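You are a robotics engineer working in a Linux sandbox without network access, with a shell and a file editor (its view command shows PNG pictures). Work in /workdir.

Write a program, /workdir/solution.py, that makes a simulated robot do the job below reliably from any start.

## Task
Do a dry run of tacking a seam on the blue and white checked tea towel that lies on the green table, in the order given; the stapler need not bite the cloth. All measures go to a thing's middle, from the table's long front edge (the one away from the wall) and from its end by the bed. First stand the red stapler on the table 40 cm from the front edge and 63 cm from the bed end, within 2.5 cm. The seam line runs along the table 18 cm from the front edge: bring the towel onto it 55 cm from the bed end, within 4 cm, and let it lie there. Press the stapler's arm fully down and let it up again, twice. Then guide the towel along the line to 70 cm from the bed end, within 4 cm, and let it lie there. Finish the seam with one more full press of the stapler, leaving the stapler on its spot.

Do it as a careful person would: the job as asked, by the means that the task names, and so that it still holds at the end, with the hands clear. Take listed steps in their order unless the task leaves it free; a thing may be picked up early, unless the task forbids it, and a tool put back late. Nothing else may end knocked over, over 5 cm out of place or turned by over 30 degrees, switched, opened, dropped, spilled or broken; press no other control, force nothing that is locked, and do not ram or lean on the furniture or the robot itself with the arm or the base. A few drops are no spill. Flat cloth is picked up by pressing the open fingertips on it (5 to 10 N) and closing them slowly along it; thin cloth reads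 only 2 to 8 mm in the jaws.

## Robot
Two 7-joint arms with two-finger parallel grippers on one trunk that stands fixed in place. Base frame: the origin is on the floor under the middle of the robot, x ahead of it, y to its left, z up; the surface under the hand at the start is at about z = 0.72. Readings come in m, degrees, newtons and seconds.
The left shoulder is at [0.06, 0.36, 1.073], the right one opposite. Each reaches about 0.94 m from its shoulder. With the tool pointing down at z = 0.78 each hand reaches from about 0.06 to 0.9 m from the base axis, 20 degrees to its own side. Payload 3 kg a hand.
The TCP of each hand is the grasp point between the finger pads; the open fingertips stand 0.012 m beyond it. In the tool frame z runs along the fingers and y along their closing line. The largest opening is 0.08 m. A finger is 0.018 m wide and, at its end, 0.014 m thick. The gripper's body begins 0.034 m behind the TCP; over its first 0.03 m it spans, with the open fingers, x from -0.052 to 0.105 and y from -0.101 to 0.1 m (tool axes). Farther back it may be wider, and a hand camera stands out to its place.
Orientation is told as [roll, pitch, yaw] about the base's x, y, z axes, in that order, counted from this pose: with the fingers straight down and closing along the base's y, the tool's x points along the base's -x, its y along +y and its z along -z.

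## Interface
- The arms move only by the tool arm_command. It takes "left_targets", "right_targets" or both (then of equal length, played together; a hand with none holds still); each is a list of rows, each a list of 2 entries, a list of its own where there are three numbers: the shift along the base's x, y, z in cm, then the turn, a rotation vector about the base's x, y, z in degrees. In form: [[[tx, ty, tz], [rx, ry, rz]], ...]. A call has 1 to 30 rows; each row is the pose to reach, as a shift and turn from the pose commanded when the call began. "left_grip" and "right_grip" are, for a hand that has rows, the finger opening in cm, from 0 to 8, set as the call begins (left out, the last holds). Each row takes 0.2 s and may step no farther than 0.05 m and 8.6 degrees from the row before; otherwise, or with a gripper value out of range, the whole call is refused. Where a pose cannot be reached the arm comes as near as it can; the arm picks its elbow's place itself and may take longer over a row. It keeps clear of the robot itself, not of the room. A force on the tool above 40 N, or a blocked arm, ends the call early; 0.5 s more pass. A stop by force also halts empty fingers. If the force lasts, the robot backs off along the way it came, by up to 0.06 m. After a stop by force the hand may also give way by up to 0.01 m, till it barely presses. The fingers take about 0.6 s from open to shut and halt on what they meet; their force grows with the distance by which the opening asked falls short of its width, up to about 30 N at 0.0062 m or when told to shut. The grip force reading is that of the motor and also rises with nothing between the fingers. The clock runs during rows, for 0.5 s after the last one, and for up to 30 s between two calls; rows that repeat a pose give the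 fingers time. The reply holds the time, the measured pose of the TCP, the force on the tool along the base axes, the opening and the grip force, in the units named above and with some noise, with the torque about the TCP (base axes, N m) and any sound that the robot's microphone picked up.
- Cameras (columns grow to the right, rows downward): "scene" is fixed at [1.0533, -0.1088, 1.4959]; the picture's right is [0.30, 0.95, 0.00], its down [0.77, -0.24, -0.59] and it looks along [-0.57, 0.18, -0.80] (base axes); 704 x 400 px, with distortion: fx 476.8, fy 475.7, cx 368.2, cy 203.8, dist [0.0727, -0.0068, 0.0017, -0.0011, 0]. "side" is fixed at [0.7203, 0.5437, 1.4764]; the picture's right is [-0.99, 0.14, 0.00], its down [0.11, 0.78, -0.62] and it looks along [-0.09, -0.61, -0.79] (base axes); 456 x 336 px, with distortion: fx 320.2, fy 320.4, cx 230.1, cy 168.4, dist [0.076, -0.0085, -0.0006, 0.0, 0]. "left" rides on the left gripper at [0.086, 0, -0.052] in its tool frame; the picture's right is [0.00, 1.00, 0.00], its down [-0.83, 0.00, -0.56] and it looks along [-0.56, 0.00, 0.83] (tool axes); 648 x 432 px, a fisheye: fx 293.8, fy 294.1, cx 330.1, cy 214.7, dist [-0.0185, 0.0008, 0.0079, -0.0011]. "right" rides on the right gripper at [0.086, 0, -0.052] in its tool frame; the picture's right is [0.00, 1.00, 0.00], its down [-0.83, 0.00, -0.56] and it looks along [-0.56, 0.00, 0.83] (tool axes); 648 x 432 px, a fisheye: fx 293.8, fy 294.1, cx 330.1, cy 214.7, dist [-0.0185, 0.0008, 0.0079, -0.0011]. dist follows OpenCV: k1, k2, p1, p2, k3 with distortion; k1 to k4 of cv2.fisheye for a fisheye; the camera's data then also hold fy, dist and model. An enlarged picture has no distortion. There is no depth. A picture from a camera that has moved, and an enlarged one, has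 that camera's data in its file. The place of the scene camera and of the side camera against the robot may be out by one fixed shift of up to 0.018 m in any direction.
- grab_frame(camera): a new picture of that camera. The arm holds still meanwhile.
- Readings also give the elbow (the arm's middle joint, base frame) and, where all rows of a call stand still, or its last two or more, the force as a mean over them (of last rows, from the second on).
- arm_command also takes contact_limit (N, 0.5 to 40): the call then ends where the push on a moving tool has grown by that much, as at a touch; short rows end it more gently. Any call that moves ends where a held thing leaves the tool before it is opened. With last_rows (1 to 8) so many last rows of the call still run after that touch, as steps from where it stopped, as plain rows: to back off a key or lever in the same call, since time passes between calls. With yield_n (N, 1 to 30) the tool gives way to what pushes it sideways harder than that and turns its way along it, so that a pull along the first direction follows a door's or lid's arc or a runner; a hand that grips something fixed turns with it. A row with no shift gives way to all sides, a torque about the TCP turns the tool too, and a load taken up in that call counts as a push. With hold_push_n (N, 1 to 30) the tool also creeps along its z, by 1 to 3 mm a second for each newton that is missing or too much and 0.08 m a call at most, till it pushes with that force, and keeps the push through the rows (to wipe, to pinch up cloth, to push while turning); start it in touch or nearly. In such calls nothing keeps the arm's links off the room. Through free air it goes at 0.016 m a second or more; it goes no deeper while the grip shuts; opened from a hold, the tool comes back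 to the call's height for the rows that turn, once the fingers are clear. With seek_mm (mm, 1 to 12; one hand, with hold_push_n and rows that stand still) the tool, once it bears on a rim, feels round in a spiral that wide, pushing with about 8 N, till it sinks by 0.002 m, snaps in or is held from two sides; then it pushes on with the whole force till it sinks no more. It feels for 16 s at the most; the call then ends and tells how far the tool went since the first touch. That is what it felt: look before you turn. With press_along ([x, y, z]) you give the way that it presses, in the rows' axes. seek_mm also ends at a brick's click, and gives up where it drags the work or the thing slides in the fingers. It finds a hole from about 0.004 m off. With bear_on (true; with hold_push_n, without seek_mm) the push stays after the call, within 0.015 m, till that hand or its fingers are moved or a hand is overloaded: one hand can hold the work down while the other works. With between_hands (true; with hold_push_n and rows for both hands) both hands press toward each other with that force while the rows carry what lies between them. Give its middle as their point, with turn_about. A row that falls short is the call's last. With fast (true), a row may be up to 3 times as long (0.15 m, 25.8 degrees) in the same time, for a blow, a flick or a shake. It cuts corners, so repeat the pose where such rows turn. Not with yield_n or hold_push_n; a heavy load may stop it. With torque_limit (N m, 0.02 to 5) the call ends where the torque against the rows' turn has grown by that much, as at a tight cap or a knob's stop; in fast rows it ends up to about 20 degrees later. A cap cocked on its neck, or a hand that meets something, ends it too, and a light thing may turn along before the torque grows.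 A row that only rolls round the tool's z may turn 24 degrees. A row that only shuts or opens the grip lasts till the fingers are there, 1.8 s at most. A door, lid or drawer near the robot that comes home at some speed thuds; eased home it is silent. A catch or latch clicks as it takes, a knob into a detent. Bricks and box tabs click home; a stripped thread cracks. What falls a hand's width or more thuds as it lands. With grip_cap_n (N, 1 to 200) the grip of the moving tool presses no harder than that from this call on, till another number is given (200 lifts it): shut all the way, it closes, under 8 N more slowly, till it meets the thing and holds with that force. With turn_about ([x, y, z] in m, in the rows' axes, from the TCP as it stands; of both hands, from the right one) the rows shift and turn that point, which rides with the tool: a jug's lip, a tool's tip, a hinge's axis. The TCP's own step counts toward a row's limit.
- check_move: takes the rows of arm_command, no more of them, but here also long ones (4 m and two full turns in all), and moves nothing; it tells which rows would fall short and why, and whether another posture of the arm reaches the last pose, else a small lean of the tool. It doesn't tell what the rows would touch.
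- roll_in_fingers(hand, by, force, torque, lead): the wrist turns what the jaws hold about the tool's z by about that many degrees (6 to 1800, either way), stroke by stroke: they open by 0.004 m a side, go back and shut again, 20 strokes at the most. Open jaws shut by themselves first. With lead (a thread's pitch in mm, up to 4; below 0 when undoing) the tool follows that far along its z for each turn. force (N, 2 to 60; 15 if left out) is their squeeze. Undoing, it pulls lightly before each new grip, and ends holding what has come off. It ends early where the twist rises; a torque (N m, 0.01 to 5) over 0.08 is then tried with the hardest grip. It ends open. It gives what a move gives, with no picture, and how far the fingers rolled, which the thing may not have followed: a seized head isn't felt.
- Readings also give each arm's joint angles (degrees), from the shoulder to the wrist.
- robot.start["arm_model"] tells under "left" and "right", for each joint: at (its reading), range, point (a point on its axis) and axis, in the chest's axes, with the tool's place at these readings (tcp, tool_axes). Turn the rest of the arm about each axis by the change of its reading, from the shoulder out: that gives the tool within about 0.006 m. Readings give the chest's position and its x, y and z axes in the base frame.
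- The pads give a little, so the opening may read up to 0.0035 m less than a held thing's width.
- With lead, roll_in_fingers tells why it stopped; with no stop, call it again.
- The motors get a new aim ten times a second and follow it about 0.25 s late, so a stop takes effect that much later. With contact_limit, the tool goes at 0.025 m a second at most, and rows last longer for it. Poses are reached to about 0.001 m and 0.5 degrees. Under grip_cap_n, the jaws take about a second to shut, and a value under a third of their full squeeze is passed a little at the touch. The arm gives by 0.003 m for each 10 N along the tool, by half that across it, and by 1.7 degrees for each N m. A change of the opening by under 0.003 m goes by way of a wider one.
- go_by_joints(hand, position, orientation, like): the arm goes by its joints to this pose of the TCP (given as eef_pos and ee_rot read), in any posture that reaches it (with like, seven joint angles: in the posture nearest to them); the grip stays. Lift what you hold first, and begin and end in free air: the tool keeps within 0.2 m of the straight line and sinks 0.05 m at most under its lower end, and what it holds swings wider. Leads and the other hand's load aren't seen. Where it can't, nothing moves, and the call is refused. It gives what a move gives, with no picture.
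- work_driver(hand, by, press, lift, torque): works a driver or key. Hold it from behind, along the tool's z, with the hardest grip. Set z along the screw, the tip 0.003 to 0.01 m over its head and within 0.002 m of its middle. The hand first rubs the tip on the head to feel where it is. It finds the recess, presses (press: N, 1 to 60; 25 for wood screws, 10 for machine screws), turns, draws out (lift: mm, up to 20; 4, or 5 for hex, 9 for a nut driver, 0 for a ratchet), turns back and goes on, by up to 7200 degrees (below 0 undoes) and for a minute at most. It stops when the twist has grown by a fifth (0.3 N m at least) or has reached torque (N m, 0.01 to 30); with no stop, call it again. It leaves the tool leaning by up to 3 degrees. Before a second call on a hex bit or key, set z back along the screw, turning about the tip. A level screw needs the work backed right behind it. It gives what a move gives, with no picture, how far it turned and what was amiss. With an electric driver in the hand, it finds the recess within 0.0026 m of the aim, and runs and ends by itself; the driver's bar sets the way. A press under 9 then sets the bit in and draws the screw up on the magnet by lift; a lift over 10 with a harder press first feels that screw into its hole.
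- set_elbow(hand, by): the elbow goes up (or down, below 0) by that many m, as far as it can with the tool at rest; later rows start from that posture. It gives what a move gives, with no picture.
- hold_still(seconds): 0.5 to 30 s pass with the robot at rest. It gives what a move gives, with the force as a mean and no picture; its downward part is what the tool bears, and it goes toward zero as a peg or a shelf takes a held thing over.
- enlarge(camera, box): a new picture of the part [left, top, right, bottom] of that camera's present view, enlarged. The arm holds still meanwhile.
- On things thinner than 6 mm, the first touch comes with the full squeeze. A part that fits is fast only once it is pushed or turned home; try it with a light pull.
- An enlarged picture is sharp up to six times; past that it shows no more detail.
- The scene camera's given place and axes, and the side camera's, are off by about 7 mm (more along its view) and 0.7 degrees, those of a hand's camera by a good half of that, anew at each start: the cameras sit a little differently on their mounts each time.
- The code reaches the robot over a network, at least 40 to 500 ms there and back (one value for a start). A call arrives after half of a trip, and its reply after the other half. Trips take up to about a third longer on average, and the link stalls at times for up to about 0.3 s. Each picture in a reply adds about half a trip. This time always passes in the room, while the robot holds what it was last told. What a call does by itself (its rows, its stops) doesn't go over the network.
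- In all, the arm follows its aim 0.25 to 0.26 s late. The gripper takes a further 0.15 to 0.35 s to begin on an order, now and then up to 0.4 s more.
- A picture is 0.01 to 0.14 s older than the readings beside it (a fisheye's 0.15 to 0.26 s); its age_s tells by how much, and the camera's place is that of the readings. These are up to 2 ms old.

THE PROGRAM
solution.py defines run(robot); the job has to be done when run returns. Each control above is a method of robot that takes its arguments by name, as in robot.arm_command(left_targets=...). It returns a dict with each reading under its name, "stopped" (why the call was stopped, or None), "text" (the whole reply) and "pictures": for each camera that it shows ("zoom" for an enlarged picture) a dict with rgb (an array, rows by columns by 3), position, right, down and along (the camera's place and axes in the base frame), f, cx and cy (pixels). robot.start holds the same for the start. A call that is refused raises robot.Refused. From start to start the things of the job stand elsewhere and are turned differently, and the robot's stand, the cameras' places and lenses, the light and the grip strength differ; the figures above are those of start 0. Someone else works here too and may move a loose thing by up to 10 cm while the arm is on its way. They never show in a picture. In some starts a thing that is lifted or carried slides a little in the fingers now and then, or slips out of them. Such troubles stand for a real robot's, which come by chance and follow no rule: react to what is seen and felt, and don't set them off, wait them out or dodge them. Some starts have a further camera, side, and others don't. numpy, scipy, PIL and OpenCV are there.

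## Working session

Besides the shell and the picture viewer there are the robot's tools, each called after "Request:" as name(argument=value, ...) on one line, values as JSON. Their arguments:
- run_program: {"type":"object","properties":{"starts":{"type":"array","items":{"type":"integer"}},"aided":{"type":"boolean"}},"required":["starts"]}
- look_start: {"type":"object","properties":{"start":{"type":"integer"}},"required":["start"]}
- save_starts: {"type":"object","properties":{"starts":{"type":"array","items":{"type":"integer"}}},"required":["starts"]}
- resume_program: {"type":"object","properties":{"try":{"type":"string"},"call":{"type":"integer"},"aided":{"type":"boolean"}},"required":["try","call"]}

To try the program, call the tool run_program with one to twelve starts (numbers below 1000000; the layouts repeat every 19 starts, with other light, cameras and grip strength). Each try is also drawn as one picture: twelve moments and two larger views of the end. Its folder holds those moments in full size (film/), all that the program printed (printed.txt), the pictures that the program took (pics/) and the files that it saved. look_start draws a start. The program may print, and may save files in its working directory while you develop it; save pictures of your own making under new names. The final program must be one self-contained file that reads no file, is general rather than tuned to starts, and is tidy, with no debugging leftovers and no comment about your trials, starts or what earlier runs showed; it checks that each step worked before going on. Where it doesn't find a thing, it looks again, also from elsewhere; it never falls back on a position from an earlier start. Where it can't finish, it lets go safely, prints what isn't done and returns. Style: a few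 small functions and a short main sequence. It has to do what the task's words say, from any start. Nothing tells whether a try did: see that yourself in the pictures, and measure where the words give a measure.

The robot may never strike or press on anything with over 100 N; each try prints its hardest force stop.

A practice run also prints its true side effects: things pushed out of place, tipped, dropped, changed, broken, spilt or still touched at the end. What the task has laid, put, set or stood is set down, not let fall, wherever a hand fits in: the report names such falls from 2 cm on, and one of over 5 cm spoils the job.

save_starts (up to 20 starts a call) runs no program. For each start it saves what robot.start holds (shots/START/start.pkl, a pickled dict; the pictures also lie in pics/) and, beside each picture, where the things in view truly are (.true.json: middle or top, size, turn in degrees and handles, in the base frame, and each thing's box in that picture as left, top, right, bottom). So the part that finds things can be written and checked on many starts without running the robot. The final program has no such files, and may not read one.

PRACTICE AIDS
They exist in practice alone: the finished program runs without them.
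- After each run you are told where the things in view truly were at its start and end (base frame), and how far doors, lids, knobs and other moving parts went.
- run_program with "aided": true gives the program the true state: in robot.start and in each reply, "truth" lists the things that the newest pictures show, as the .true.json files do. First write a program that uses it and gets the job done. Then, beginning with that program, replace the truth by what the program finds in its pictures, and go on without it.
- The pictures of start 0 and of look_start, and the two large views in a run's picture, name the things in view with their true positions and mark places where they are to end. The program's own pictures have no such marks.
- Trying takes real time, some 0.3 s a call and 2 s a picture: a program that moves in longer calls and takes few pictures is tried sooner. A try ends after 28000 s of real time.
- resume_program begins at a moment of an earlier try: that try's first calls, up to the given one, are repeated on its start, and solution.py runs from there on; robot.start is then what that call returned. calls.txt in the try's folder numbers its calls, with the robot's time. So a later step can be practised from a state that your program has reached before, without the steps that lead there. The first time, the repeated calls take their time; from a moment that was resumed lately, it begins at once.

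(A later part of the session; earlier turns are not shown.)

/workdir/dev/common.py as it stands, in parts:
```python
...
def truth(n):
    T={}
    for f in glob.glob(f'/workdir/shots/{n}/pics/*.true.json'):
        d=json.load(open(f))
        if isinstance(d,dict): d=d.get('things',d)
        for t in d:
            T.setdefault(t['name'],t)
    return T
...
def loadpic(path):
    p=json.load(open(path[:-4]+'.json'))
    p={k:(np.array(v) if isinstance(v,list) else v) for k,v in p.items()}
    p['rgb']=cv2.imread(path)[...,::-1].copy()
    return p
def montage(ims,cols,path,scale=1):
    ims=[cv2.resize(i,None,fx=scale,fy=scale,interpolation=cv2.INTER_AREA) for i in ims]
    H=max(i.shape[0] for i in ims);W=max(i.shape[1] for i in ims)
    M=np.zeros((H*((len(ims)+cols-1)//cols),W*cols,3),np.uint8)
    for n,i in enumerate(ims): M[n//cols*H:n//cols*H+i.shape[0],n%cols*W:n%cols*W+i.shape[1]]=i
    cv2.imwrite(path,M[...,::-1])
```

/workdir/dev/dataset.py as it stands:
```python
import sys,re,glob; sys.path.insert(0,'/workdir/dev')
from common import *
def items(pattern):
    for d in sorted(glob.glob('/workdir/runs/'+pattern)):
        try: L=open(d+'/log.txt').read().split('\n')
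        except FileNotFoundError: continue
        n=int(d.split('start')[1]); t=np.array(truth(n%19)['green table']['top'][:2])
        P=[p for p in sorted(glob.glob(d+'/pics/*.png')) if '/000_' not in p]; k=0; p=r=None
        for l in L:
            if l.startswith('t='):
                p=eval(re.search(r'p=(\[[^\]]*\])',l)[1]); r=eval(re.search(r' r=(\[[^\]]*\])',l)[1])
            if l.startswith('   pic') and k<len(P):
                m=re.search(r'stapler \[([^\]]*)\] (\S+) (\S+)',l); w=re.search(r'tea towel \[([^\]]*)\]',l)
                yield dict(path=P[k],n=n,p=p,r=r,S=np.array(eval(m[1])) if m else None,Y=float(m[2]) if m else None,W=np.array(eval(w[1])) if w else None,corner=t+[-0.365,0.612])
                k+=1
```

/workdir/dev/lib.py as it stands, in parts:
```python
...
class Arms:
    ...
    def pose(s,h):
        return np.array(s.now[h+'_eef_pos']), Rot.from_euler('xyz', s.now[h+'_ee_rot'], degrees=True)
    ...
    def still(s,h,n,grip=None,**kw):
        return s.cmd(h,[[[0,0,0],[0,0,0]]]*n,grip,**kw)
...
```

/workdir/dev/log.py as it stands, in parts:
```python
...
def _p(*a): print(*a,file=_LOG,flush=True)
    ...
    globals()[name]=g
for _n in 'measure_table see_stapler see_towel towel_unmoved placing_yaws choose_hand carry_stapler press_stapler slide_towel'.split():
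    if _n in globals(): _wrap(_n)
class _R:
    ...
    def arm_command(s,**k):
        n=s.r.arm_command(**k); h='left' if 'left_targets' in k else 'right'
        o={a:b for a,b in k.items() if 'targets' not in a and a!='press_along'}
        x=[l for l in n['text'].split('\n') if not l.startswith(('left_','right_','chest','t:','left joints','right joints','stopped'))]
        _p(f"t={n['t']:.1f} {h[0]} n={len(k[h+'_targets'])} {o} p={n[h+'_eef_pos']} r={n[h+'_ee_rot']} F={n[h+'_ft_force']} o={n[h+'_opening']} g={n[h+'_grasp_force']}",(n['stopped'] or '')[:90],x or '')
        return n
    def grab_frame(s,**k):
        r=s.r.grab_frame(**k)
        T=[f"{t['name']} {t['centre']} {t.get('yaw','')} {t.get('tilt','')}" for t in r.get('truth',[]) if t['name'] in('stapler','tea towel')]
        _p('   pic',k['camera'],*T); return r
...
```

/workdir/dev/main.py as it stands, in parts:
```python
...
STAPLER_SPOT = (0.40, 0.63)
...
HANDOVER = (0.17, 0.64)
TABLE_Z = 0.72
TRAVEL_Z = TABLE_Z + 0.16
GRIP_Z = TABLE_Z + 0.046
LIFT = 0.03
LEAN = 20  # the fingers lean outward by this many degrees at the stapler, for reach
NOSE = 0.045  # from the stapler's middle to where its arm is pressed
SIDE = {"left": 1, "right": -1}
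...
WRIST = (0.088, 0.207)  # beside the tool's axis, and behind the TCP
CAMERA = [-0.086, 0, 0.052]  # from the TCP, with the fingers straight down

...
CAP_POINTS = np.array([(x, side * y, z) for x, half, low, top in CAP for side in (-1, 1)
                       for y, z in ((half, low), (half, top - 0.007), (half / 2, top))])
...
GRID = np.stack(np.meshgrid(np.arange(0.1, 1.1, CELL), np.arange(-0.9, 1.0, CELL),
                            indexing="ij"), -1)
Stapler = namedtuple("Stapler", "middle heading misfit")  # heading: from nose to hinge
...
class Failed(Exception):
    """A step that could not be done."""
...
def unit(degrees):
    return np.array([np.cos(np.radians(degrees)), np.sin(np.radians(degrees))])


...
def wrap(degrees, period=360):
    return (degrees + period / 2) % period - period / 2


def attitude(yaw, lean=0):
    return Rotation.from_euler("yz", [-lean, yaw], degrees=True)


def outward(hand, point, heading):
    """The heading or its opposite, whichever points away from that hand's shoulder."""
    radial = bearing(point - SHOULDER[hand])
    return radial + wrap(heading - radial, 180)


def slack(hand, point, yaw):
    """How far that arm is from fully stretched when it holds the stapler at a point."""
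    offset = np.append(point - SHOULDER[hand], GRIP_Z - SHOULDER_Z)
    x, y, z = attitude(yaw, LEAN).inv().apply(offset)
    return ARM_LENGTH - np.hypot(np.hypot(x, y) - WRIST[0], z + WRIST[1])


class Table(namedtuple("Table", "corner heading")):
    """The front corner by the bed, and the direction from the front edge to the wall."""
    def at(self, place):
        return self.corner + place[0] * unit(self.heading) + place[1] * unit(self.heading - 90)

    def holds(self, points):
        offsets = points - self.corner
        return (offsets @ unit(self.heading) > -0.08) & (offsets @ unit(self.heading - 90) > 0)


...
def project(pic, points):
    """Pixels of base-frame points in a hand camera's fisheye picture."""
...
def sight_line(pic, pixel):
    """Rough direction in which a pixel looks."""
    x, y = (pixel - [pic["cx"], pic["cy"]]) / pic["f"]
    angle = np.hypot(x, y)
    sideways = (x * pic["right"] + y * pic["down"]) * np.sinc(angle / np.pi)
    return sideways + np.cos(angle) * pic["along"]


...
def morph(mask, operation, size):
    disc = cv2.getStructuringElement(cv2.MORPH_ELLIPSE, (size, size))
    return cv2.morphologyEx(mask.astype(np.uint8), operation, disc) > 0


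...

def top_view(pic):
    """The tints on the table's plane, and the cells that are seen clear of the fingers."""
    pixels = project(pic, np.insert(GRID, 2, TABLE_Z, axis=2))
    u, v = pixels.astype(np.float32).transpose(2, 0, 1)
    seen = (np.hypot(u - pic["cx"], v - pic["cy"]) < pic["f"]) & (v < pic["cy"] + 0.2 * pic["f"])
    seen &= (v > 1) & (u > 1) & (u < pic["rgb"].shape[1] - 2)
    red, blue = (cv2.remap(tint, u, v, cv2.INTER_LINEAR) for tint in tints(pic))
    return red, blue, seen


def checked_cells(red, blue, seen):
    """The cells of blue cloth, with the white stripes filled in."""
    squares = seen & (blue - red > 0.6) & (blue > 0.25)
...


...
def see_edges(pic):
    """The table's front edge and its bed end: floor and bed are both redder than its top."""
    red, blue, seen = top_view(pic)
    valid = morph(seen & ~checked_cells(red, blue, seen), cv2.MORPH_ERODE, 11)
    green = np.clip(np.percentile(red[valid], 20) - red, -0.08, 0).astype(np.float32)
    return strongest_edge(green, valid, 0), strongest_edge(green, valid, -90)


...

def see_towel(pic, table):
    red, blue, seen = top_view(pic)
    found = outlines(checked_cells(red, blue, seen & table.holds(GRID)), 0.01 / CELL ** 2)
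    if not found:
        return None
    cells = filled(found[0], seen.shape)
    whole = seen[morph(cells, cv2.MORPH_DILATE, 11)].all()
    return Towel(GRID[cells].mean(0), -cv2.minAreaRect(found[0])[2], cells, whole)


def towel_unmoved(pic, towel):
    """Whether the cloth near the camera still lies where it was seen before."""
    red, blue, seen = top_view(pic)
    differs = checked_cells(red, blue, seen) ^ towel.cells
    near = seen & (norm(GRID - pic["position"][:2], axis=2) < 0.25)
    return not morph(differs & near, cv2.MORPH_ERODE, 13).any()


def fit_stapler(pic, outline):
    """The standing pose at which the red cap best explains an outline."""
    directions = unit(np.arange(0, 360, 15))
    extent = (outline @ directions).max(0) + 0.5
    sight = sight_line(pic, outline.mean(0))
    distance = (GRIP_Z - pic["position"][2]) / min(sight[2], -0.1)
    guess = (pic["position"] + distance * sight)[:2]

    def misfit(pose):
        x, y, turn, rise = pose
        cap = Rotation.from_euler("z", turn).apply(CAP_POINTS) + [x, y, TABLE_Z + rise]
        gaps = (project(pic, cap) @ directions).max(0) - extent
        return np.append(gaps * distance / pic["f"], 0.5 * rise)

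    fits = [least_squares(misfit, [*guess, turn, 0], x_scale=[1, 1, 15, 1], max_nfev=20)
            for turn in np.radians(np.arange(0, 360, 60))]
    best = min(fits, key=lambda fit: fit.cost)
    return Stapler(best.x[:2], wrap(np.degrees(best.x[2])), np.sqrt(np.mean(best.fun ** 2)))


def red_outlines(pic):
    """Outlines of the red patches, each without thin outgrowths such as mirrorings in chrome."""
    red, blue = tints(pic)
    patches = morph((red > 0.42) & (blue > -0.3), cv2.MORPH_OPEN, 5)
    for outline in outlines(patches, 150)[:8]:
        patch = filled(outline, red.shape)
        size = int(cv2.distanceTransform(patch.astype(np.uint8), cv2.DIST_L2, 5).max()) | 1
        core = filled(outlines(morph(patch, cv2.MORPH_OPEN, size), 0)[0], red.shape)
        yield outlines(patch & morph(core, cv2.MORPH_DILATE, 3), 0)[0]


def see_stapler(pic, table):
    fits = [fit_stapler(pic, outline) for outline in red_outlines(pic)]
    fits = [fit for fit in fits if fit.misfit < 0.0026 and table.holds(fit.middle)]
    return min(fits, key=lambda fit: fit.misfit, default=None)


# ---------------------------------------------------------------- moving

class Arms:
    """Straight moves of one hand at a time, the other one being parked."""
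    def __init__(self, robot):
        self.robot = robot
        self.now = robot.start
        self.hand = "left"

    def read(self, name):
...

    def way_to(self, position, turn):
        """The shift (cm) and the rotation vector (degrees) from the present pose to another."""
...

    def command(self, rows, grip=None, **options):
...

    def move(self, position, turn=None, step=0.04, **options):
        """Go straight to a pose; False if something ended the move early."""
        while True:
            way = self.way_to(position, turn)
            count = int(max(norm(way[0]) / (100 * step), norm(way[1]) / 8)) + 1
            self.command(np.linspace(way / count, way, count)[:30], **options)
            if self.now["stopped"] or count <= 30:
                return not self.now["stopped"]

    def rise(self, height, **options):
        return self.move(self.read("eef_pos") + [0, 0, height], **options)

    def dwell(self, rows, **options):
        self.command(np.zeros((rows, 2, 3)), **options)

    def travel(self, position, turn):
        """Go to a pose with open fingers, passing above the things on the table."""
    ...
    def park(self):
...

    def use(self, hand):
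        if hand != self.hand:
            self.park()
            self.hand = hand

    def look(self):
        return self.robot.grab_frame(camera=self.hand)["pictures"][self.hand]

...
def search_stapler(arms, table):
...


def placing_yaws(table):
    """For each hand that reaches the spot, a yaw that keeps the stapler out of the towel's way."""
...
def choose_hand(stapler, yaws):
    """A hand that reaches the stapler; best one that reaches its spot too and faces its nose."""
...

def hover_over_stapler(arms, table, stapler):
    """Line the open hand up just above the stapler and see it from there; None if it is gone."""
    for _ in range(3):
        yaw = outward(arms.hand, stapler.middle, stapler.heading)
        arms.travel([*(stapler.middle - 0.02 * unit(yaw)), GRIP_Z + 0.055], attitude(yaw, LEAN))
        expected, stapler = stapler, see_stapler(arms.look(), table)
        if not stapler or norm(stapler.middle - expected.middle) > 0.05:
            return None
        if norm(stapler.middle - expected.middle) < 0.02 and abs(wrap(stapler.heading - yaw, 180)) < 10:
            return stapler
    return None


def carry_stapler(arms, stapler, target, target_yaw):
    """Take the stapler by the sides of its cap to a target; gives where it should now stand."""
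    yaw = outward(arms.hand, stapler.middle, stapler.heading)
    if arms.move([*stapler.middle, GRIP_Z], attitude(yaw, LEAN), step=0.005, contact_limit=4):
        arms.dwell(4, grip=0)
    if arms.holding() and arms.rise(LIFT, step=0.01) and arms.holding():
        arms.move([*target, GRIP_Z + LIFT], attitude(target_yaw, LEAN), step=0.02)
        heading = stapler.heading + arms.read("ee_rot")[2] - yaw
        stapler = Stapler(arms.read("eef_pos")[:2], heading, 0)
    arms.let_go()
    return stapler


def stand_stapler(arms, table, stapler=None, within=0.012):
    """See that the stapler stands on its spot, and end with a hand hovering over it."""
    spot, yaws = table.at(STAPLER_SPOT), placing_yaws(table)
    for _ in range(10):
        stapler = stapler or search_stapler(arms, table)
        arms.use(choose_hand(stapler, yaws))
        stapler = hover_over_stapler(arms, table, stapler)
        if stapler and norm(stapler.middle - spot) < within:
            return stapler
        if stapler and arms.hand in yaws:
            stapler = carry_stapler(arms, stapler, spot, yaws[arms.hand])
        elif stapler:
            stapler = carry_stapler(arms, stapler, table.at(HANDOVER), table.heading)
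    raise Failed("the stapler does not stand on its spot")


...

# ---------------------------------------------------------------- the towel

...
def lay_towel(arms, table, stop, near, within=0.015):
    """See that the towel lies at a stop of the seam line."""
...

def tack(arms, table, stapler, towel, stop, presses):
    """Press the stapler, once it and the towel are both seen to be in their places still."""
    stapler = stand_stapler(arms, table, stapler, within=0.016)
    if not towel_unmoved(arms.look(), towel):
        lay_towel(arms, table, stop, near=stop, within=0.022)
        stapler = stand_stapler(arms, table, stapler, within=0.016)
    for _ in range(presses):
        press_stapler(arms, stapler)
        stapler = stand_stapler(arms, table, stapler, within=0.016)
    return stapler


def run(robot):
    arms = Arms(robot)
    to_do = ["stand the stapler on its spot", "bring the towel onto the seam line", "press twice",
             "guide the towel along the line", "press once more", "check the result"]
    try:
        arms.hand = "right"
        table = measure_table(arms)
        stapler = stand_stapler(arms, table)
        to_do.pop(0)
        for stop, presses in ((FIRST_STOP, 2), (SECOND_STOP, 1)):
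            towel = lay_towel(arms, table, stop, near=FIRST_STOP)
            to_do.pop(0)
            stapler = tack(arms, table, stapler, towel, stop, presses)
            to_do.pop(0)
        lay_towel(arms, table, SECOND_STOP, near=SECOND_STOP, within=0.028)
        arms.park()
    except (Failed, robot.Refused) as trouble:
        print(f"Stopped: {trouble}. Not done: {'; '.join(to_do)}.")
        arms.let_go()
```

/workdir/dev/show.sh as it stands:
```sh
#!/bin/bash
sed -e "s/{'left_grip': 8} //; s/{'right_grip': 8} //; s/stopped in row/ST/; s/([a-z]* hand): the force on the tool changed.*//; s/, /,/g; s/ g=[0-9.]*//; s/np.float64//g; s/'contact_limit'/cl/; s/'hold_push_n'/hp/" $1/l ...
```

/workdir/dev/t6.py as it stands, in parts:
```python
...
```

```bash
cd /workdir && python3 - <<'E'
s=open('dev/main.py').read()
def between(a,b,new):
    global s
    i=s.index(a); j=s.index(b,i); s=s[:i]+new+s[j:]
s=s.replace("(red > 0.42) & (blue > -0.3)","(red > 0.34) & (blue > -0.3)")
between('def see_stapler(pic, table):','# ---------------------------------------------------------------- moving','''def see_stapler(pic, table):
    """The best fit near the camera; far off, any flat red thing looks like the cap."""
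    fits = [fit_stapler(pic, outline) for outline in red_outlines(pic)]
    fits = [fit for fit in fits if fit.misfit < 0.003 and table.holds(fit.middle)
            and norm(fit.middle - pic["position"][:2]) < 0.15 + pic["position"][2] - GRIP_Z]
    return min(fits, key=lambda fit: fit.misfit, default=None)


''')
between('def towel_unmoved','def fit_stapler','''def towel_unmoved(pic, towel):
    """Whether, near the camera, no cloth shows beside the towel's place and no table within it."""
    red, blue, seen = top_view(pic, CLOTH_Z)
    cloth = checked_cells(red, blue, seen)
    near = seen & (norm(GRID - pic["position"][:2], axis=2) < 0.25)
    gained = morph(near & cloth & ~towel.cells, cv2.MORPH_ERODE, 13)
    lost = morph(near & ~cloth & towel.cells, cv2.MORPH_ERODE, 19)
    return not (gained | lost).any()


''')
s=s.replace('''def top_view(pic):
    """The tints on the table's plane, and the cells that are seen clear of the fingers."""
    pixels = project(pic, np.insert(GRID, 2, TABLE_Z, axis=2))''','''def top_view(pic, height):
    """The tints on a level plane, and the cells that are seen clear of the fingers."""
    pixels = project(pic, np.insert(GRID, 2, height, axis=2))''')
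s=s.replace('''top."""
    red, blue, seen = top_view(pic)''','''top."""
    red, blue, seen = top_view(pic, TABLE_Z)''')
s=s.replace('''def see_towel(pic, table):
    red, blue, seen = top_view(pic)''','''def see_towel(pic, table):
    red, blue, seen = top_view(pic, CLOTH_Z)''')
s=s.replace("TRAVEL_Z = TABLE_Z + 0.16","CLOTH_Z = TABLE_Z + 0.008\nTRAVEL_Z = TABLE_Z + 0.16")
between('def hover_over_stapler','def carry_stapler','''def hover_over_stapler(arms, table, stapler):
    """Line the open hand up just above where the stapler was, and see it from there."""
    yaw = outward(arms.hand, stapler.middle, stapler.heading)
    arms.travel([*(stapler.middle - 0.02 * unit(yaw)), GRIP_Z + 0.055], attitude(yaw, LEAN))
    return see_stapler(arms.look(), table)


def alike(stapler, other):
    return (norm(stapler.middle - other.middle) < 0.02
            and abs(wrap(stapler.heading - other.heading)) < 10)


''')
between('def stand_stapler','# ---------------------------------------------------------------- the towel','''def stand_stapler(arms, table, stapler=None, within=0.009):
    """See that the stapler stands on its spot, and end with a hand hovering over it."""
    spot, yaws = table.at(STAPLER_SPOT), placing_yaws(table)
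    for _ in range(14):
        expected = stapler or search_stapler(arms, table)
        arms.use(choose_hand(expected, yaws))
        stapler = hover_over_stapler(arms, table, expected)
        if not stapler or not alike(stapler, expected):
            continue
        if norm(stapler.middle - spot) < within:
            return stapler
        if arms.hand in yaws:
            stapler = carry_stapler(arms, stapler, spot, yaws[arms.hand])
        else:
            stapler = carry_stapler(arms, stapler, table.at(HANDOVER), table.heading)
    raise Failed("the stapler does not stand on its spot")


def press_stapler(arms, stapler):
    """Touch the nose with shut fingers, push it to its stop and let it up; True if it got there."""
    nose = stapler.middle - NOSE * unit(stapler.heading)
    above = [*nose, TABLE_Z + 0.088]
    arms.move(above, attitude(outward(arms.hand, nose, stapler.heading), 12), step=0.01, grip=0)
    arms.dwell(2)
    touched = not arms.rise(-0.028, step=0.002, contact_limit=2)
    arms.look()
    if touched:
        arms.dwell(14, hold_push_n=15, press_along=[*(-0.25 * unit(stapler.heading)), -1])
    height, force = arms.read("eef_pos")[2], arms.read("ft_force")[2]
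    arms.move(above, step=0.005)
    return abs(height - PRESSED_Z) < 0.008 and force > 10


''')
s=s.replace("LIFT = 0.03\n","PRESSED_Z = TABLE_Z + 0.055  # of the TCP, with the stapler's arm fully down\nLIFT = 0.03\n")
between('def tack(','def run(','''def tack(arms, table, stapler, towel, stop):
    """One full press, once the stapler and the towel are both seen to be in their places still."""
    for _ in range(4):
        stapler = stand_stapler(arms, table, stapler, within=0.013)
        if not towel_unmoved(arms.look(), towel):
            towel = lay_towel(arms, table, stop, near=stop, within=0.022)
            stapler = stand_stapler(arms, table, stapler, within=0.013)
        if press_stapler(arms, stapler):
            return stapler, towel
    raise Failed("the stapler's arm did not go fully down")


''')
s=s.replace('''            stapler = tack(arms, table, stapler, towel, stop, presses)
            to_do.pop(0)
''','''            for _ in range(presses):
                stapler, towel = tack(arms, table, stapler, towel, stop)
            to_do.pop(0)
        stand_stapler(arms, table, stapler, within=0.013)
''')
open('dev/main.py','w').write(s)
l=open('dev/log.py').read()
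l=l.replace("""g={n[h+'_grasp_force']}\"""","""g={n[h+'_grasp_force']} J={[round(a) for a in n[h+'_joint angles']]}\"""")
open('dev/log.py','w').write(l)
E
cat dev/main.py dev/log.py > solution.py; OMP_NUM_THREADS=1 python3 dev/t6.py 009 010
```

```text
010_start10/pics/011_left.png search True [  2.3   0.8 176.6   1.2]
010_start11/pics/012_right.png search True [-8.1 -7.9  2.5  2.2]
010_start11/pics/022_right.png search True [ -9.  -10.6   2.9   2.3]
010_start11/pics/033_right.png search True [-7.7 -9.2  2.9  2.2]
010_start11/pics/044_right.png search True [-9.3 -6.4  2.7  2.3]
010_start11/pics/054_right.png search True [-8.4 -9.6  2.8  2.3]
True 118 [ 1.9 -0.1  0.1  0.6] [3.5 2.  0.4 0.1]
False 17 [-4.  -4.2  1.3  1.4] [4.3 4.  1.2 0.6]
```

Request:
run_program(starts=[3,6,16], aided=true)

```text
start 3: the program ran to its end; ended at 146 s after 82 calls; force stops 0; side effects: none; picture: runs/011_start3/film.png
truly, at the start (base frame, m): stapler middle [0.487, 0.014, 0.736], turned 0.0 degrees; green table top [0.767, 0.135, 0.72], turned -90.0 degrees; tea towel middle [0.61, 0.442, 0.723], its own corners [[0.443, 0.556, 0.721], [0.445, 0.551, 0.723], [0.452, 0.552, 0.724], [0.456, 0.552, 0.726]], 26% lying open; stapler arm middle [0.488, 0.014, 0.761], turned to -0.0 degrees (shut 0.0, open 9.0); index card middle [0.715, -0.128, 0.72], turned -88.0 degrees; index card middle [0.808, -0.133, 0.72], turned -94.0 degrees; ink pad middle [0.8, -0.278, 0.728], turned -90.0 degrees; rubber stamp middle [0.885, -0.138, 0.759], turned -82.0 degrees
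truly, at the end (base frame, m): stapler middle [0.808, 0.127, 0.736], turned -85.0 degrees; green table top [0.767, 0.135, 0.72], turned -90.0 degrees; tea towel middle [0.58, 0.053, 0.723], its own corners [[0.415, 0.168, 0.721], [0.416, 0.163, 0.723], [0.423, 0.164, 0.724], [0.428, 0.164, 0.726]], 27% lying open; stapler arm middle [0.808, 0.126, 0.761], turned to -0.0 degrees (shut 0.0, open 9.0)
truly, parts that move: stapler arm turns from 0 (shut) to 9 (open) degrees: -0 at the start, -0 to 9 on the way, -0 at the end; front half of issue eighteen turns from 0 (shut) to 178 (open) degrees: -0 at the start, -0 to -0 on the way, -0 at the end; front half of issue sixteen turns from 0 (shut) to 178 (open) degrees: -0 at the start, -0 to -0 on the way, -0 at the end; front half of issue seventeen turns from 0 (shut) to 178 (open) degrees: -0 at the start, -0 to -0 on the way, -0 at the end; front half of issue fifteen turns from 0 (shut) to 178 (open) degrees: -0 at the start, -0 to -0 on the way, -0 at the end; front half of issue fourteen turns from 0 (shut) to 178 (open) degrees: -0 at the start, -0 to -0 on the way, -0 at the end

start 6: the program ran to its end; ended at 182 s after 88 calls; force stops 0; side effects: none; picture: runs/011_start6/film.png
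truly, at the start (base frame, m): stapler middle [0.539, -0.472, 0.736], turned 0.0 degrees; green table top [0.667, 0.035, 0.72], turned -90.0 degrees; tea towel middle [0.51, 0.342, 0.723], its own corners [[0.343, 0.456, 0.721], [0.345, 0.451, 0.723], [0.352, 0.452, 0.724], [0.356, 0.452, 0.726]], 26% lying open; stapler arm middle [0.54, -0.472, 0.761], turned to -0.0 degrees (shut 0.0, open 9.0); index card middle [0.663, -0.36, 0.72], turned -88.0 degrees; index card middle [0.756, -0.365, 0.72], turned -94.0 degrees; ink pad middle [0.748, -0.51, 0.728], turned -90.0 degrees; rubber stamp middle [0.833, -0.37, 0.759], turned -82.0 degrees
truly, at the end (base frame, m): stapler middle [0.71, 0.031, 0.736], turned 86.0 degrees; green table top [0.667, 0.035, 0.72], turned -90.0 degrees; tea towel middle [0.477, -0.046, 0.723], its own corners [[0.311, 0.069, 0.721], [0.313, 0.064, 0.723], [0.32, 0.065, 0.724], [0.324, 0.065, 0.726]], 26% lying open; stapler arm middle [0.71, 0.032, 0.761], turned to -0.0 degrees (shut 0.0, open 9.0)
truly, parts that move: stapler arm turns from 0 (shut) to 9 (open) degrees: -0 at the start, -0 to 9 on the way, -0 at the end; front half of issue eighteen turns from 0 (shut) to 178 (open) degrees: -0 at the start, -0 to -0 on the way, -0 at the end; front half of issue sixteen turns from 0 (shut) to 178 (open) degrees: -0 at the start, -0 to -0 on the way, -0 at the end; front half of issue seventeen turns from 0 (shut) to 178 (open) degrees: -0 at the start, -0 to -0 on the way, -0 at the end; front half of issue fifteen turns from 0 (shut) to 178 (open) degrees: -0 at the start, -0 to -0 on the way, -0 at the end; front half of issue fourteen turns from 0 (shut) to 178 (open) degrees: -0 at the start, -0 to -0 on the way, -0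 at the end

start 16: the program ran to its end; ended at 180 s after 112 calls; force stops 0; side effects: none; picture: runs/011_start16/film.png
truly, at the start (base frame, m): stapler middle [0.435, -0.455, 0.736], turned 0.0 degrees; green table top [0.717, 0.085, 0.72], turned -90.0 degrees; tea towel middle [0.56, 0.392, 0.723], its own corners [[0.393, 0.506, 0.721], [0.395, 0.501, 0.723], [0.402, 0.502, 0.724], [0.406, 0.502, 0.726]], 26% lying open; stapler arm middle [0.436, -0.455, 0.761], turned to -0.0 degrees (shut 0.0, open 9.0); index card middle [0.635, -0.31, 0.72], turned -88.0 degrees; index card middle [0.728, -0.315, 0.72], turned -94.0 degrees; ink pad middle [0.72, -0.46, 0.728], turned -90.0 degrees; rubber stamp middle [0.805, -0.32, 0.759], turned -82.0 degrees
truly, at the end (base frame, m): stapler middle [0.744, 0.035, 0.736], turned 74.0 degrees; green table top [0.717, 0.085, 0.72], turned -90.0 degrees; tea towel middle [0.56, 0.392, 0.723], its own corners [[0.393, 0.506, 0.721], [0.395, 0.501, 0.723], [0.402, 0.502, 0.724], [0.406, 0.502, 0.726]], 26% lying open; stapler arm middle [0.744, 0.037, 0.761], turned to -0.0 degrees (shut 0.0, open 9.0); front half of issue eighteen middle [0.95, 0.245, 0.724], turned to -0.0 degrees (shut 0.0, open 178.0); magazine middle [0.95, 0.245, 0.721], turned -87.0 degrees; front half of issue sixteen middle [1.026, 0.215, 0.734], turned to -0.0 degrees (shut 0.0, open 178.0); magazine middle [1.026, 0.215, 0.731], turned -138.0 degrees; rubber stamp middle [0.805, -0.32, 0.759], turned -82.0 degrees; index card middle [0.728, -0.315, 0.72], turned -94.0 degrees; index card middle [0.635, -0.31, 0.72], turned -88.0 degrees; front half of issue seventeen middle [1.033, 0.264, 0.729], turned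 to -0.0 degrees (shut 0.0, open 178.0); magazine middle [1.033, 0.264, 0.726], turned -118.0 degrees; front half of issue fourteen middle [1.069, 0.287, 0.744], turned to -0.0 degrees (shut 0.0, open 178.0); magazine middle [1.069, 0.287, 0.741], turned -144.0 degrees; front half of issue fifteen middle [1.066, 0.29, 0.739], turned to -0.0 degrees (shut 0.0, open 178.0)
truly, parts that move: stapler arm turns from 0 (shut) to 9 (open) degrees: -0 at the start, -0 to 5.7 on the way, -0 at the end; front half of issue eighteen turns from 0 (shut) to 178 (open) degrees: -0 at the start, -0 to -0 on the way, -0 at the end; front half of issue sixteen turns from 0 (shut) to 178 (open) degrees: -0 at the start, -0 to -0 on the way, -0 at the end; front half of issue seventeen turns from 0 (shut) to 178 (open) degrees: -0 at the start, -0 to -0 on the way, -0 at the end; front half of issue fifteen turns from 0 (shut) to 178 (open) degrees: -0 at the start, -0 to -0 on the way, -0 at the end; front half of issue fourteen turns from 0 (shut) to 178 (open) degrees: -0 at the start, -0 to -0 on the way, -0 at the end
Stopped: the stapler does not stand on its spot. Not done: stand the stapler on its spot; bring the towel onto the seam line; press twice; guide the towel along the line; press once more; check the result.
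```

```bash
cd /workdir && dev/show.sh runs/011_start16 | grep "^t=.* r " | sed -E 's/ F=[^ ]*//; s/\[.right hand out of reach.*/OOR/' | sed -n '1,12p;60,75p'; for n in 3 6; do echo; grep -o " [lr] n=.*J=\[[^]]*\]" runs/011_start$n/log.txt | sed -E 's/ n=.*J=/ /; s/, /,/g' | awk 'NR%5==0' | tr '\n' ' '; done
```

```text
t=1.8 r n=6 p=[0.3998,-0.4998,1.0794] r=[0.2,-0.1,0.0] o=0.08 J=[-8,-34,-13,149,-8,64,-16]  
t=17.0 r n=9 p=[0.4125,-0.1793,1.0849] r=[-0.1,3.0,0.2] o=0.08 J=[9,-27,16,142,9,67,19]  
t=20.1 r n=9 p=[0.4148,-0.4572,0.879] r=[0.4,-20.0,-0.4] o=0.08 J=[26,-10,-42,173,11,-4,-28]  
t=21.9 r n=2 p=[0.4146,-0.4557,0.821] r=[0.0,-19.9,-0.1] o=0.08 J=[112,-15,-127,170,18,-19,-36]  
t=25.5 r n=12 {cl: 4} p=[0.436,-0.4576,0.7722] r=[0.1,-20.0,-0.2] o=0.0799 J=[127,-30,-141,162,25,-27,-45] ST 12 
t=26.6 r n=2 p=[0.4356,-0.4575,0.7719] r=[0.1,-19.9,-0.3] o=0.0799 J=[127,-30,-141,162,25,-27,-45]  
t=27.8 r n=3 {} p=[0.436,-0.4582,0.8217] r=[-0.1,-19.9,-0.3] o=0.08 J=[118,-16,-130,166,24,-17,-40]  
t=28.7 r n=1 p=[0.4188,-0.4566,0.8208] r=[-0.2,-20.0,-0.2] o=0.08 J=[113,-16,-127,169,21,-19,-38]  
t=30.9 r n=2 p=[0.4181,-0.4578,0.8794] r=[-0.3,-19.8,-0.7] o=0.08 J=[22,-9,-45,172,-14,-4,-8]  
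t=32.4 r n=3 p=[0.505,-0.3991,0.8805] r=[0.2,-20.4,14.0] o=0.08 J=[99,-9,-108,159,0,0,-24]  
t=33.6 r n=2 p=[0.5042,-0.4005,0.8216] r=[0.0,-20.2,13.6] o=0.08 J=[141,-17,-150,157,1,-11,-26]  
t=36.9 r n=12 {cl: 4} p=[0.5198,-0.3966,0.7647] r=[-0.1,-20.2,13.5] o=0.08 J=[147,-31,-151,150,23,-18,-46]  
t=130.1 r n=13 {cl: 4} p=[0.7388,0.0276,0.7873] r=[-0.4,-19.9,73.9] o=0.08 J=[164,-99,-96,70,-90,63,-21]  OOR
t=132.3 r n=4 {'right_grip': 0} p=[0.739,0.0277,0.7889] r=[-0.5,-19.9,73.9] o=0.0 J=[164,-98,-96,70,-90,63,-21]  
t=134.2 r n=2 p=[0.7389,0.0273,0.7877] r=[-0.3,-20.0,73.8] o=0.0801 J=[164,-99,-96,70,-90,63,-21]  
t=135.5 r n=3 {} p=[0.7383,0.0277,0.837] r=[-0.1,-20.0,73.8] o=0.0801 J=[164,-88,-102,73,-77,60,-20]  
t=136.5 r n=1 p=[0.7357,0.0193,0.8211] r=[-0.2,-20.0,73.3] o=0.0801 J=[162,-88,-104,75,-78,58,-20]  
t=138.9 r n=12 {cl: 4} p=[0.7407,0.0284,0.794] r=[-0.2,-20.0,73.3] o=0.0801 J=[164,-99,-94,70,-90,64,-20]  OOR
t=141.1 r n=4 {'right_grip': 0} p=[0.7411,0.0281,0.7937] r=[-0.2,-20.2,73.3] o=0.0001 J=[164,-99,-95,70,-90,64,-20]  
t=142.8 r n=2 p=[0.7411,0.0281,0.7937] r=[-0.2,-20.2,73.3] o=0.0799 J=[164,-99,-95,70,-90,64,-20]  
t=144.0 r n=3 {} p=[0.7402,0.0276,0.8435] r=[-0.2,-20.2,73.3] o=0.0799 J=[163,-88,-102,73,-78,60,-20]  
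t=144.9 r n=1 p=[0.7426,0.0192,0.8215] r=[-0.2,-20.2,73.9] o=0.0799 J=[163,-89,-102,73,-78,59,-22]  
t=147.0 r n=12 {cl: 4} p=[0.7433,0.0252,0.7988] r=[-0.1,-20.1,73.4] o=0.0799 J=[164,-99,-94,70,-90,64,-21]  OOR
t=149.2 r n=4 {'right_grip': 0} p=[0.7433,0.0253,0.7989] r=[-0.1,-20.1,73.4] o=0.0 J=[164,-99,-94,70,-90,64,-21]  
t=150.9 r n=2 p=[0.7433,0.0253,0.7989] r=[-0.1,-20.1,73.4] o=0.0799 J=[164,-99,-94,70,-90,64,-21]  
t=152.2 r n=3 {} p=[0.7432,0.0249,0.8478] r=[-0.1,-20.0,73.3] o=0.0799 J=[163,-88,-101,72,-77,61,-20]  
t=153.2 r n=1 p=[0.741,0.019,0.8217] r=[0.1,-20.0,73.8] o=0.0799 J=[163,-88,-104,73,-77,59,-21]  
t=155.3 r n=12 {cl: 4} p=[0.7426,0.0268,0.7981] r=[0.1,-20.1,73.4] o=0.0799 J=[164,-99,-94,70,-90,64,-21]  OOR

 l [32,17,21,95,-4,71,53]  l [36,28,-2,129,-59,12,93]  l [-18,71,50,67,-34,53,-61]  l [-38,44,34,121,-52,30,-62]  l [-17,63,47,70,-26,55,-63]  l [-11,70,38,65,-30,52,-62]  l [-11,68,38,66,-29,52,-62]  l [-17,27,43,121,-28,42,-45]  l [8,50,31,100,-36,42,-30]  l [-8,63,31,68,-20,52,-66]  l [-9,64,35,68,-16,50,-68] 
 l [7,-36,-26,148,-16,66,-8]  r [-12,30,8,130,109,-2,-115]  r [25,51,5,83,22,37,-74]  l [17,-15,-14,126,-3,78,5]  l [47,35,-7,128,12,18,-68]  r [24,50,5,85,22,37,-76]  r [26,50,0,86,16,39,-71]  r [25,53,2,85,16,37,-72]  l [50,29,-10,128,12,24,-61]  l [58,30,-10,106,7,44,-46]  r [29,49,-3,86,19,40,-72]  r [24,49,4,86,24,38,-77] 
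```

```bash
cd /workdir && python3 - <<'E'
import sys; sys.path.insert(0,'dev')
from dataset import *
import main as M
from scipy.spatial.transform import Rotation
ims=[]
for it in items('011_*'):
    if abs(it['r'][1]+12)<2:
        pic=loadpic(it['path']); im=np.clip(pic['rgb']*1.6,0,255).astype(np.uint8)
        for o in M.red_outlines(pic):
            cv2.polylines(im,[o],True,(0,255,255),1); f=M.fit_stapler(pic,o); print(it['path'][14:],((f.middle-it['S'][:2])*1000).round(1),round(f.heading-it['Y'],1),round(f.misfit*1000,1))
        ims.append(im)
montage(ims[1:5],2,'/tmp/m.png',0.8)
E
```

```text
011_start3/pics/054_left.png [  2.9 -22.4] -0.3 5.0
011_start3/pics/065_left.png [  3.1 -22.1] -0.1 4.9
011_start3/pics/094_left.png [  3.7 -21.6] -0.2 4.8
011_start6/pics/060_right.png [ 3.2 19.4] -1.0 4.7
011_start6/pics/071_right.png [ 2.6 19.5] -0.3 4.7
011_start6/pics/101_right.png [ 3.6 17.4] -0.7 4.5
```

View /tmp/m.png

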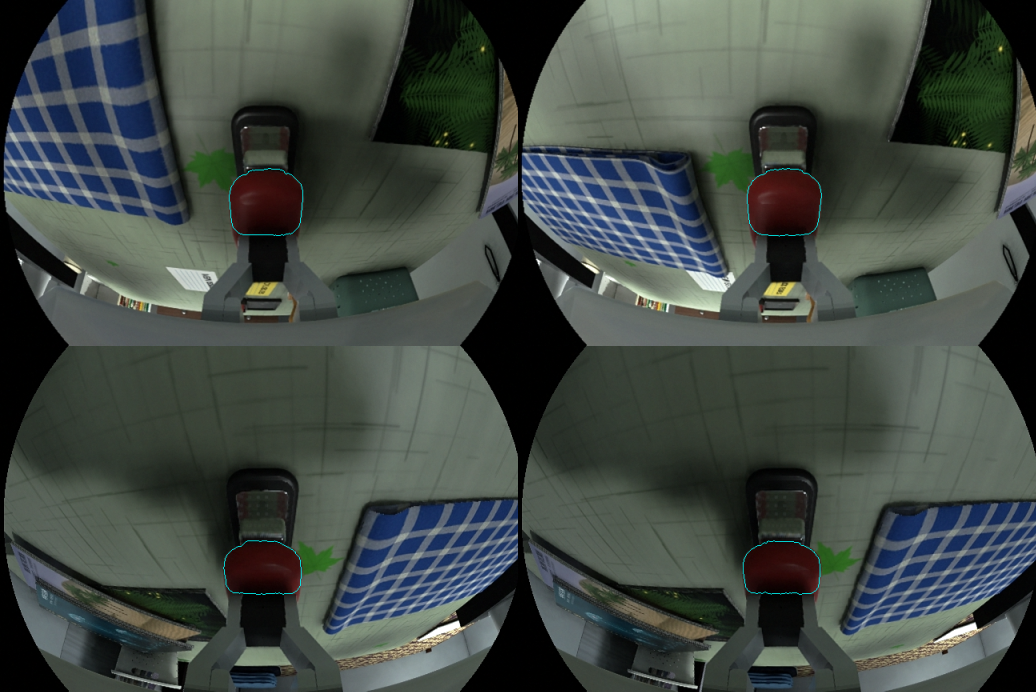

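```bash
cd /workdir && python3 - <<'E'
s=open('dev/main.py').read()
def between(a,b,new):
    global s
    i=s.index(a); j=s.index(b,i); s=s[:i]+new+s[j:]
def rep(a,b):
    global s
    assert s.count(a)==1,a; s=s.replace(a,b)
between('def fit_stapler','def red_outlines','''def cap_pixels(pic, x, y, heading, rise=0):
    return project(pic, attitude(heading).apply(CAP_POINTS) + [x, y, TABLE_Z + rise])


def fit_stapler(pic, outline):
    """The standing pose at which the red cap best explains an outline."""
    directions = unit(np.arange(0, 360, 15))
    extent = (outline @ directions).max(0) + 0.5
    sight = sight_line(pic, outline.mean(0))
    distance = (GRIP_Z - pic["position"][2]) / min(sight[2], -0.1)
    guess = (pic["position"] + distance * sight)[:2]

    def misfit(pose):
        gaps = (cap_pixels(pic, *pose) @ directions).max(0) - extent
        return np.append(gaps * distance / pic["f"], 0.5 * pose[3])

    fits = [least_squares(misfit, [*guess, heading, 0], x_scale=[1, 1, 860, 1], max_nfev=20)
            for heading in range(30, 360, 60)]
    best = min(fits, key=lambda fit: fit.cost)
    return Stapler(best.x[:2], wrap(best.x[2]), np.sqrt(np.mean(best.fun ** 2)))


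''')
rep('''default=None)


# ---------------------------------------------------------------- moving''','''default=None)


def stapler_unmoved(pic, stapler):
    """Whether the nose, which shows in front of shut fingers, is still where it was seen."""
    corner = cap_pixels(pic, *stapler.middle, stapler.heading).min(0)
    return any(norm(outline.min(0) - corner) < 0.16 * pic["f"] for outline in red_outlines(pic))


# ---------------------------------------------------------------- moving''')
between('        while True:','    def rise(','''        way = self.way_to(position, turn)
        count = int(max(norm(way[0]) / (100 * step), norm(way[1]) / 8)) + 1
        rows = np.linspace(way / count, way, count)
        for remaining in range(count, 0, -30):
            self.command(rows[:min(remaining, 30)], **options)
            if self.now["stopped"]:
                return False
        return True

''')
between('    def use(self','    def look(self','''    def unwind(self):
        """Bring the arm back to its plain posture, well above the table."""
        position = [0.55, 0.33 * SIDE[self.hand], 1.0]
        self.travel(position, attitude(0))
        self.now = self.robot.go_by_joints(hand=self.hand, position=position,
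                                           orientation=[0, 0, 0], like=PLAIN_POSTURE)

    def use(self, hand):
        if abs(self.read("joint angles")[[0, 2, 4]]).max() > 120:
            self.unwind()
        if hand != self.hand:
            self.park()
            self.hand = hand

''')
rep('CAMERA = [','PLAIN_POSTURE = [0, 0, 0, 135, 0, 45, 0]\nCAMERA = [')
rep('''    arms.look()
    if touched:''','''    if touched and stapler_unmoved(arms.look(), stapler):''')
rep('        self.hand = "left"\n','        self.hand = "right"\n')
rep('        arms.hand = "right"\n','')
open('dev/main.py','w').write(s)
l=open('dev/log.py').read()
l=l.replace("    def grab_frame(s","""    def go_by_joints(s,**k):
        n=s.r.go_by_joints(**k); h=k['hand']; _p('== unwind',n[h+'_eef_pos'],n[h+'_joint angles'],n['stopped']); return n
    def grab_frame(s""").replace("towel_unmoved placing_yaws choose_hand","towel_unmoved stapler_unmoved")
open('dev/log.py','w').write(l)
E
cat > dev/t10.py <<'E'
import sys; sys.path.insert(0,'dev')
from dataset import *
import main as M
from collections import defaultdict
np.set_printoptions(precision=0,suppress=True,linewidth=200)
out=defaultdict(list); W=None; S=None; last=None; EW=[]
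for it in [i for p in sys.argv[1:] for i in items(p+'_*')]:
    key=it['path'][14:].split('/')[0]
    if key!=last: W=S=None; last=key
    pic=loadpic(it['path']); T=M.Table(it['corner'],0)
    if it['p'][2]>1.05 and abs(it['r'][1]-10)<2 and int(it['path'].split('/')[-1][:3])>10:
        W=M.see_towel(pic,T)
        if W and it['W'] is not None: EW.append((W.middle-it['W'][:2])*1000)
    elif it['p'][2]<0.85:
        if abs(it['r'][1]+12)<2:
            c=M.cap_pixels(pic,*S.middle,S.heading).min(0); out[key].append('N%.0f'%min(np.linalg.norm(o.min(0)-c) for o in M.red_outlines(pic))); continue
        if abs(it['r'][1]+20)<2 and key>='011' and W: S=M.see_stapler(pic,T)
        if W:
            red,blue,seen=M.top_view(pic,M.CLOTH_Z); cloth=M.checked_cells(red,blue,seen); near=seen&(np.linalg.norm(M.GRID-pic['position'][:2],axis=2)<0.25)
            d=lambda m:2*cv2.distanceTransform(m.astype(np.uint8),cv2.DIST_L2,5).max()-1
            out[key].append('%s%.0f/%.0f'%('s' if abs(it['r'][1])<3 else '',d(near&cloth&~W.cells),d(near&~cloth&W.cells)))
for k,v in out.items(): print(k,*v)
print(np.mean(EW,0),np.std(EW,0),np.abs(EW).max(0))
E
OMP_NUM_THREADS=1 python3 dev/t10.py 010 011; OMP_NUM_THREADS=1 python3 dev/t6.py 009 010 | tail -4
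```

```text
010_start1 s1/5 3/1 3/3 3/3 3/2 s2/5 7/3 7/3 7/3 8/3
010_start10 s3/6 1/5 1/5 1/3 1/3 s3/5 3/3 3/3 3/3
010_start11 s1/7 1/3 1/3 1/5 1/5 s1/5 5/3 5/3 5/3
010_start12 s1/9 5/3 5/3 5/5 5/6 s1/9 5/2 5/2 5/2
010_start13 s2/5 3/5 3/5 3/5 3/5 s3/5 5/2 5/2 5/3
010_start15 s3/7 1/3 1/3 1/3 1/5 s1/3 3/5 3/5 3/5
010_start17 s3/5 1/3 1/3 1/5 1/3 s5/5 3/5 3/5 3/5
010_start2 s3/5 3/3 3/3 3/3 3/3 s3/3 3/3 3/3 3/3
010_start3 s-1/7 5/3 5/3
010_start6 s7/5 s7/5 s8/5 s8/5 s7/5 s8/5
010_start7 s1/6 1/5 1/5 1/3 1/5 s1/5 5/1 5/1 5/1
011_start3 s-1/8 5/3 5/3 N30 5/5 5/3 N30 s-1/8 5/2 5/2 N30 5/1
011_start6 s7/5 5/3 5/3 N3 5/3 5/3 N3 s5/7 5/5 5/5 N1 6/5
[ 1. -4.] [2. 4.] [ 5. 15.]
010_start11/pics/044_right.png search True [-9.3 -6.4  2.7  2.3]
010_start11/pics/054_right.png search True [-8.4 -9.6  2.8  2.3]
True 118 [ 1.9 -0.1  0.1  0.6] [3.5 2.  0.4 0.1]
False 17 [-4.  -4.2  1.3  1.4] [4.3 4.  1.2 0.6]
```

```bash
cd /workdir && sed -i 's/< 0.16 \* pic\["f"\]/< 0.2 * pic["f"]/; s/cv2.MORPH_ERODE, 19)/cv2.MORPH_ERODE, 15)/; s/^LIFT = 0.03/LIFT = 0.018/' dev/main.py && cat dev/main.py dev/log.py > solution.py && python3 - <<'E'
import sys; sys.path.insert(0,'dev')
from common import *
import main as M
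from collections import Counter
C=Counter(tuple(truth(n)['green table']['top'][:2]) for n in range(19))
rng=np.random.default_rng(0)
for t,k in sorted(C.items()):
    T=M.Table(np.array(t)+[-0.365,0.612],0); spot=T.at(M.STAPLER_SPOT); yaws=M.placing_yaws(T)
    for h,y in yaws.items():
        bad=0
        for i in range(400):
            p=spot+rng.uniform(0.03,0.1)*M.unit(rng.uniform(0,360)); hd=y+rng.uniform(-20,20)
            bad+=max(M.slack(g,p,M.outward(g,p,hd)) for g in M.SIDE)<0.0
        print(t,k,h,y,round(M.slack(h,spot,y),3),bad/400)
E
```

```text
(0.667, 0.035) 1 left -85 0.101 0.0
(0.667, 0.035) 1 right 85 0.087 0.0
(0.667, 0.135) 1 left -85 0.135 0.0
(0.667, 0.135) 1 right 85 0.038 0.0
(0.667, 0.136) 1 left -85 0.135 0.0
(0.667, 0.136) 1 right 85 0.037 0.0
(0.716, 0.036) 1 left -85 0.057 0.105
(0.716, 0.036) 1 right 85 0.043 0.0825
(0.716, 0.086) 1 left -85 0.075 0.065
(0.716, 0.086) 1 right 85 0.021 0.0875
(0.717, 0.035) 2 left -85 0.056 0.115
(0.717, 0.035) 2 right 85 0.043 0.105
(0.717, 0.085) 3 left -85 0.073 0.07
(0.717, 0.085) 3 right 85 0.021 0.095
(0.717, 0.135) 3 left -85 0.088 0.0225
(0.767, 0.035) 2 left -70 0.023 0.3025
(0.767, 0.085) 2 left -85 0.027 0.37
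(0.767, 0.086) 1 left -85 0.027 0.325
(0.767, 0.135) 1 left -85 0.04 0.2425
```

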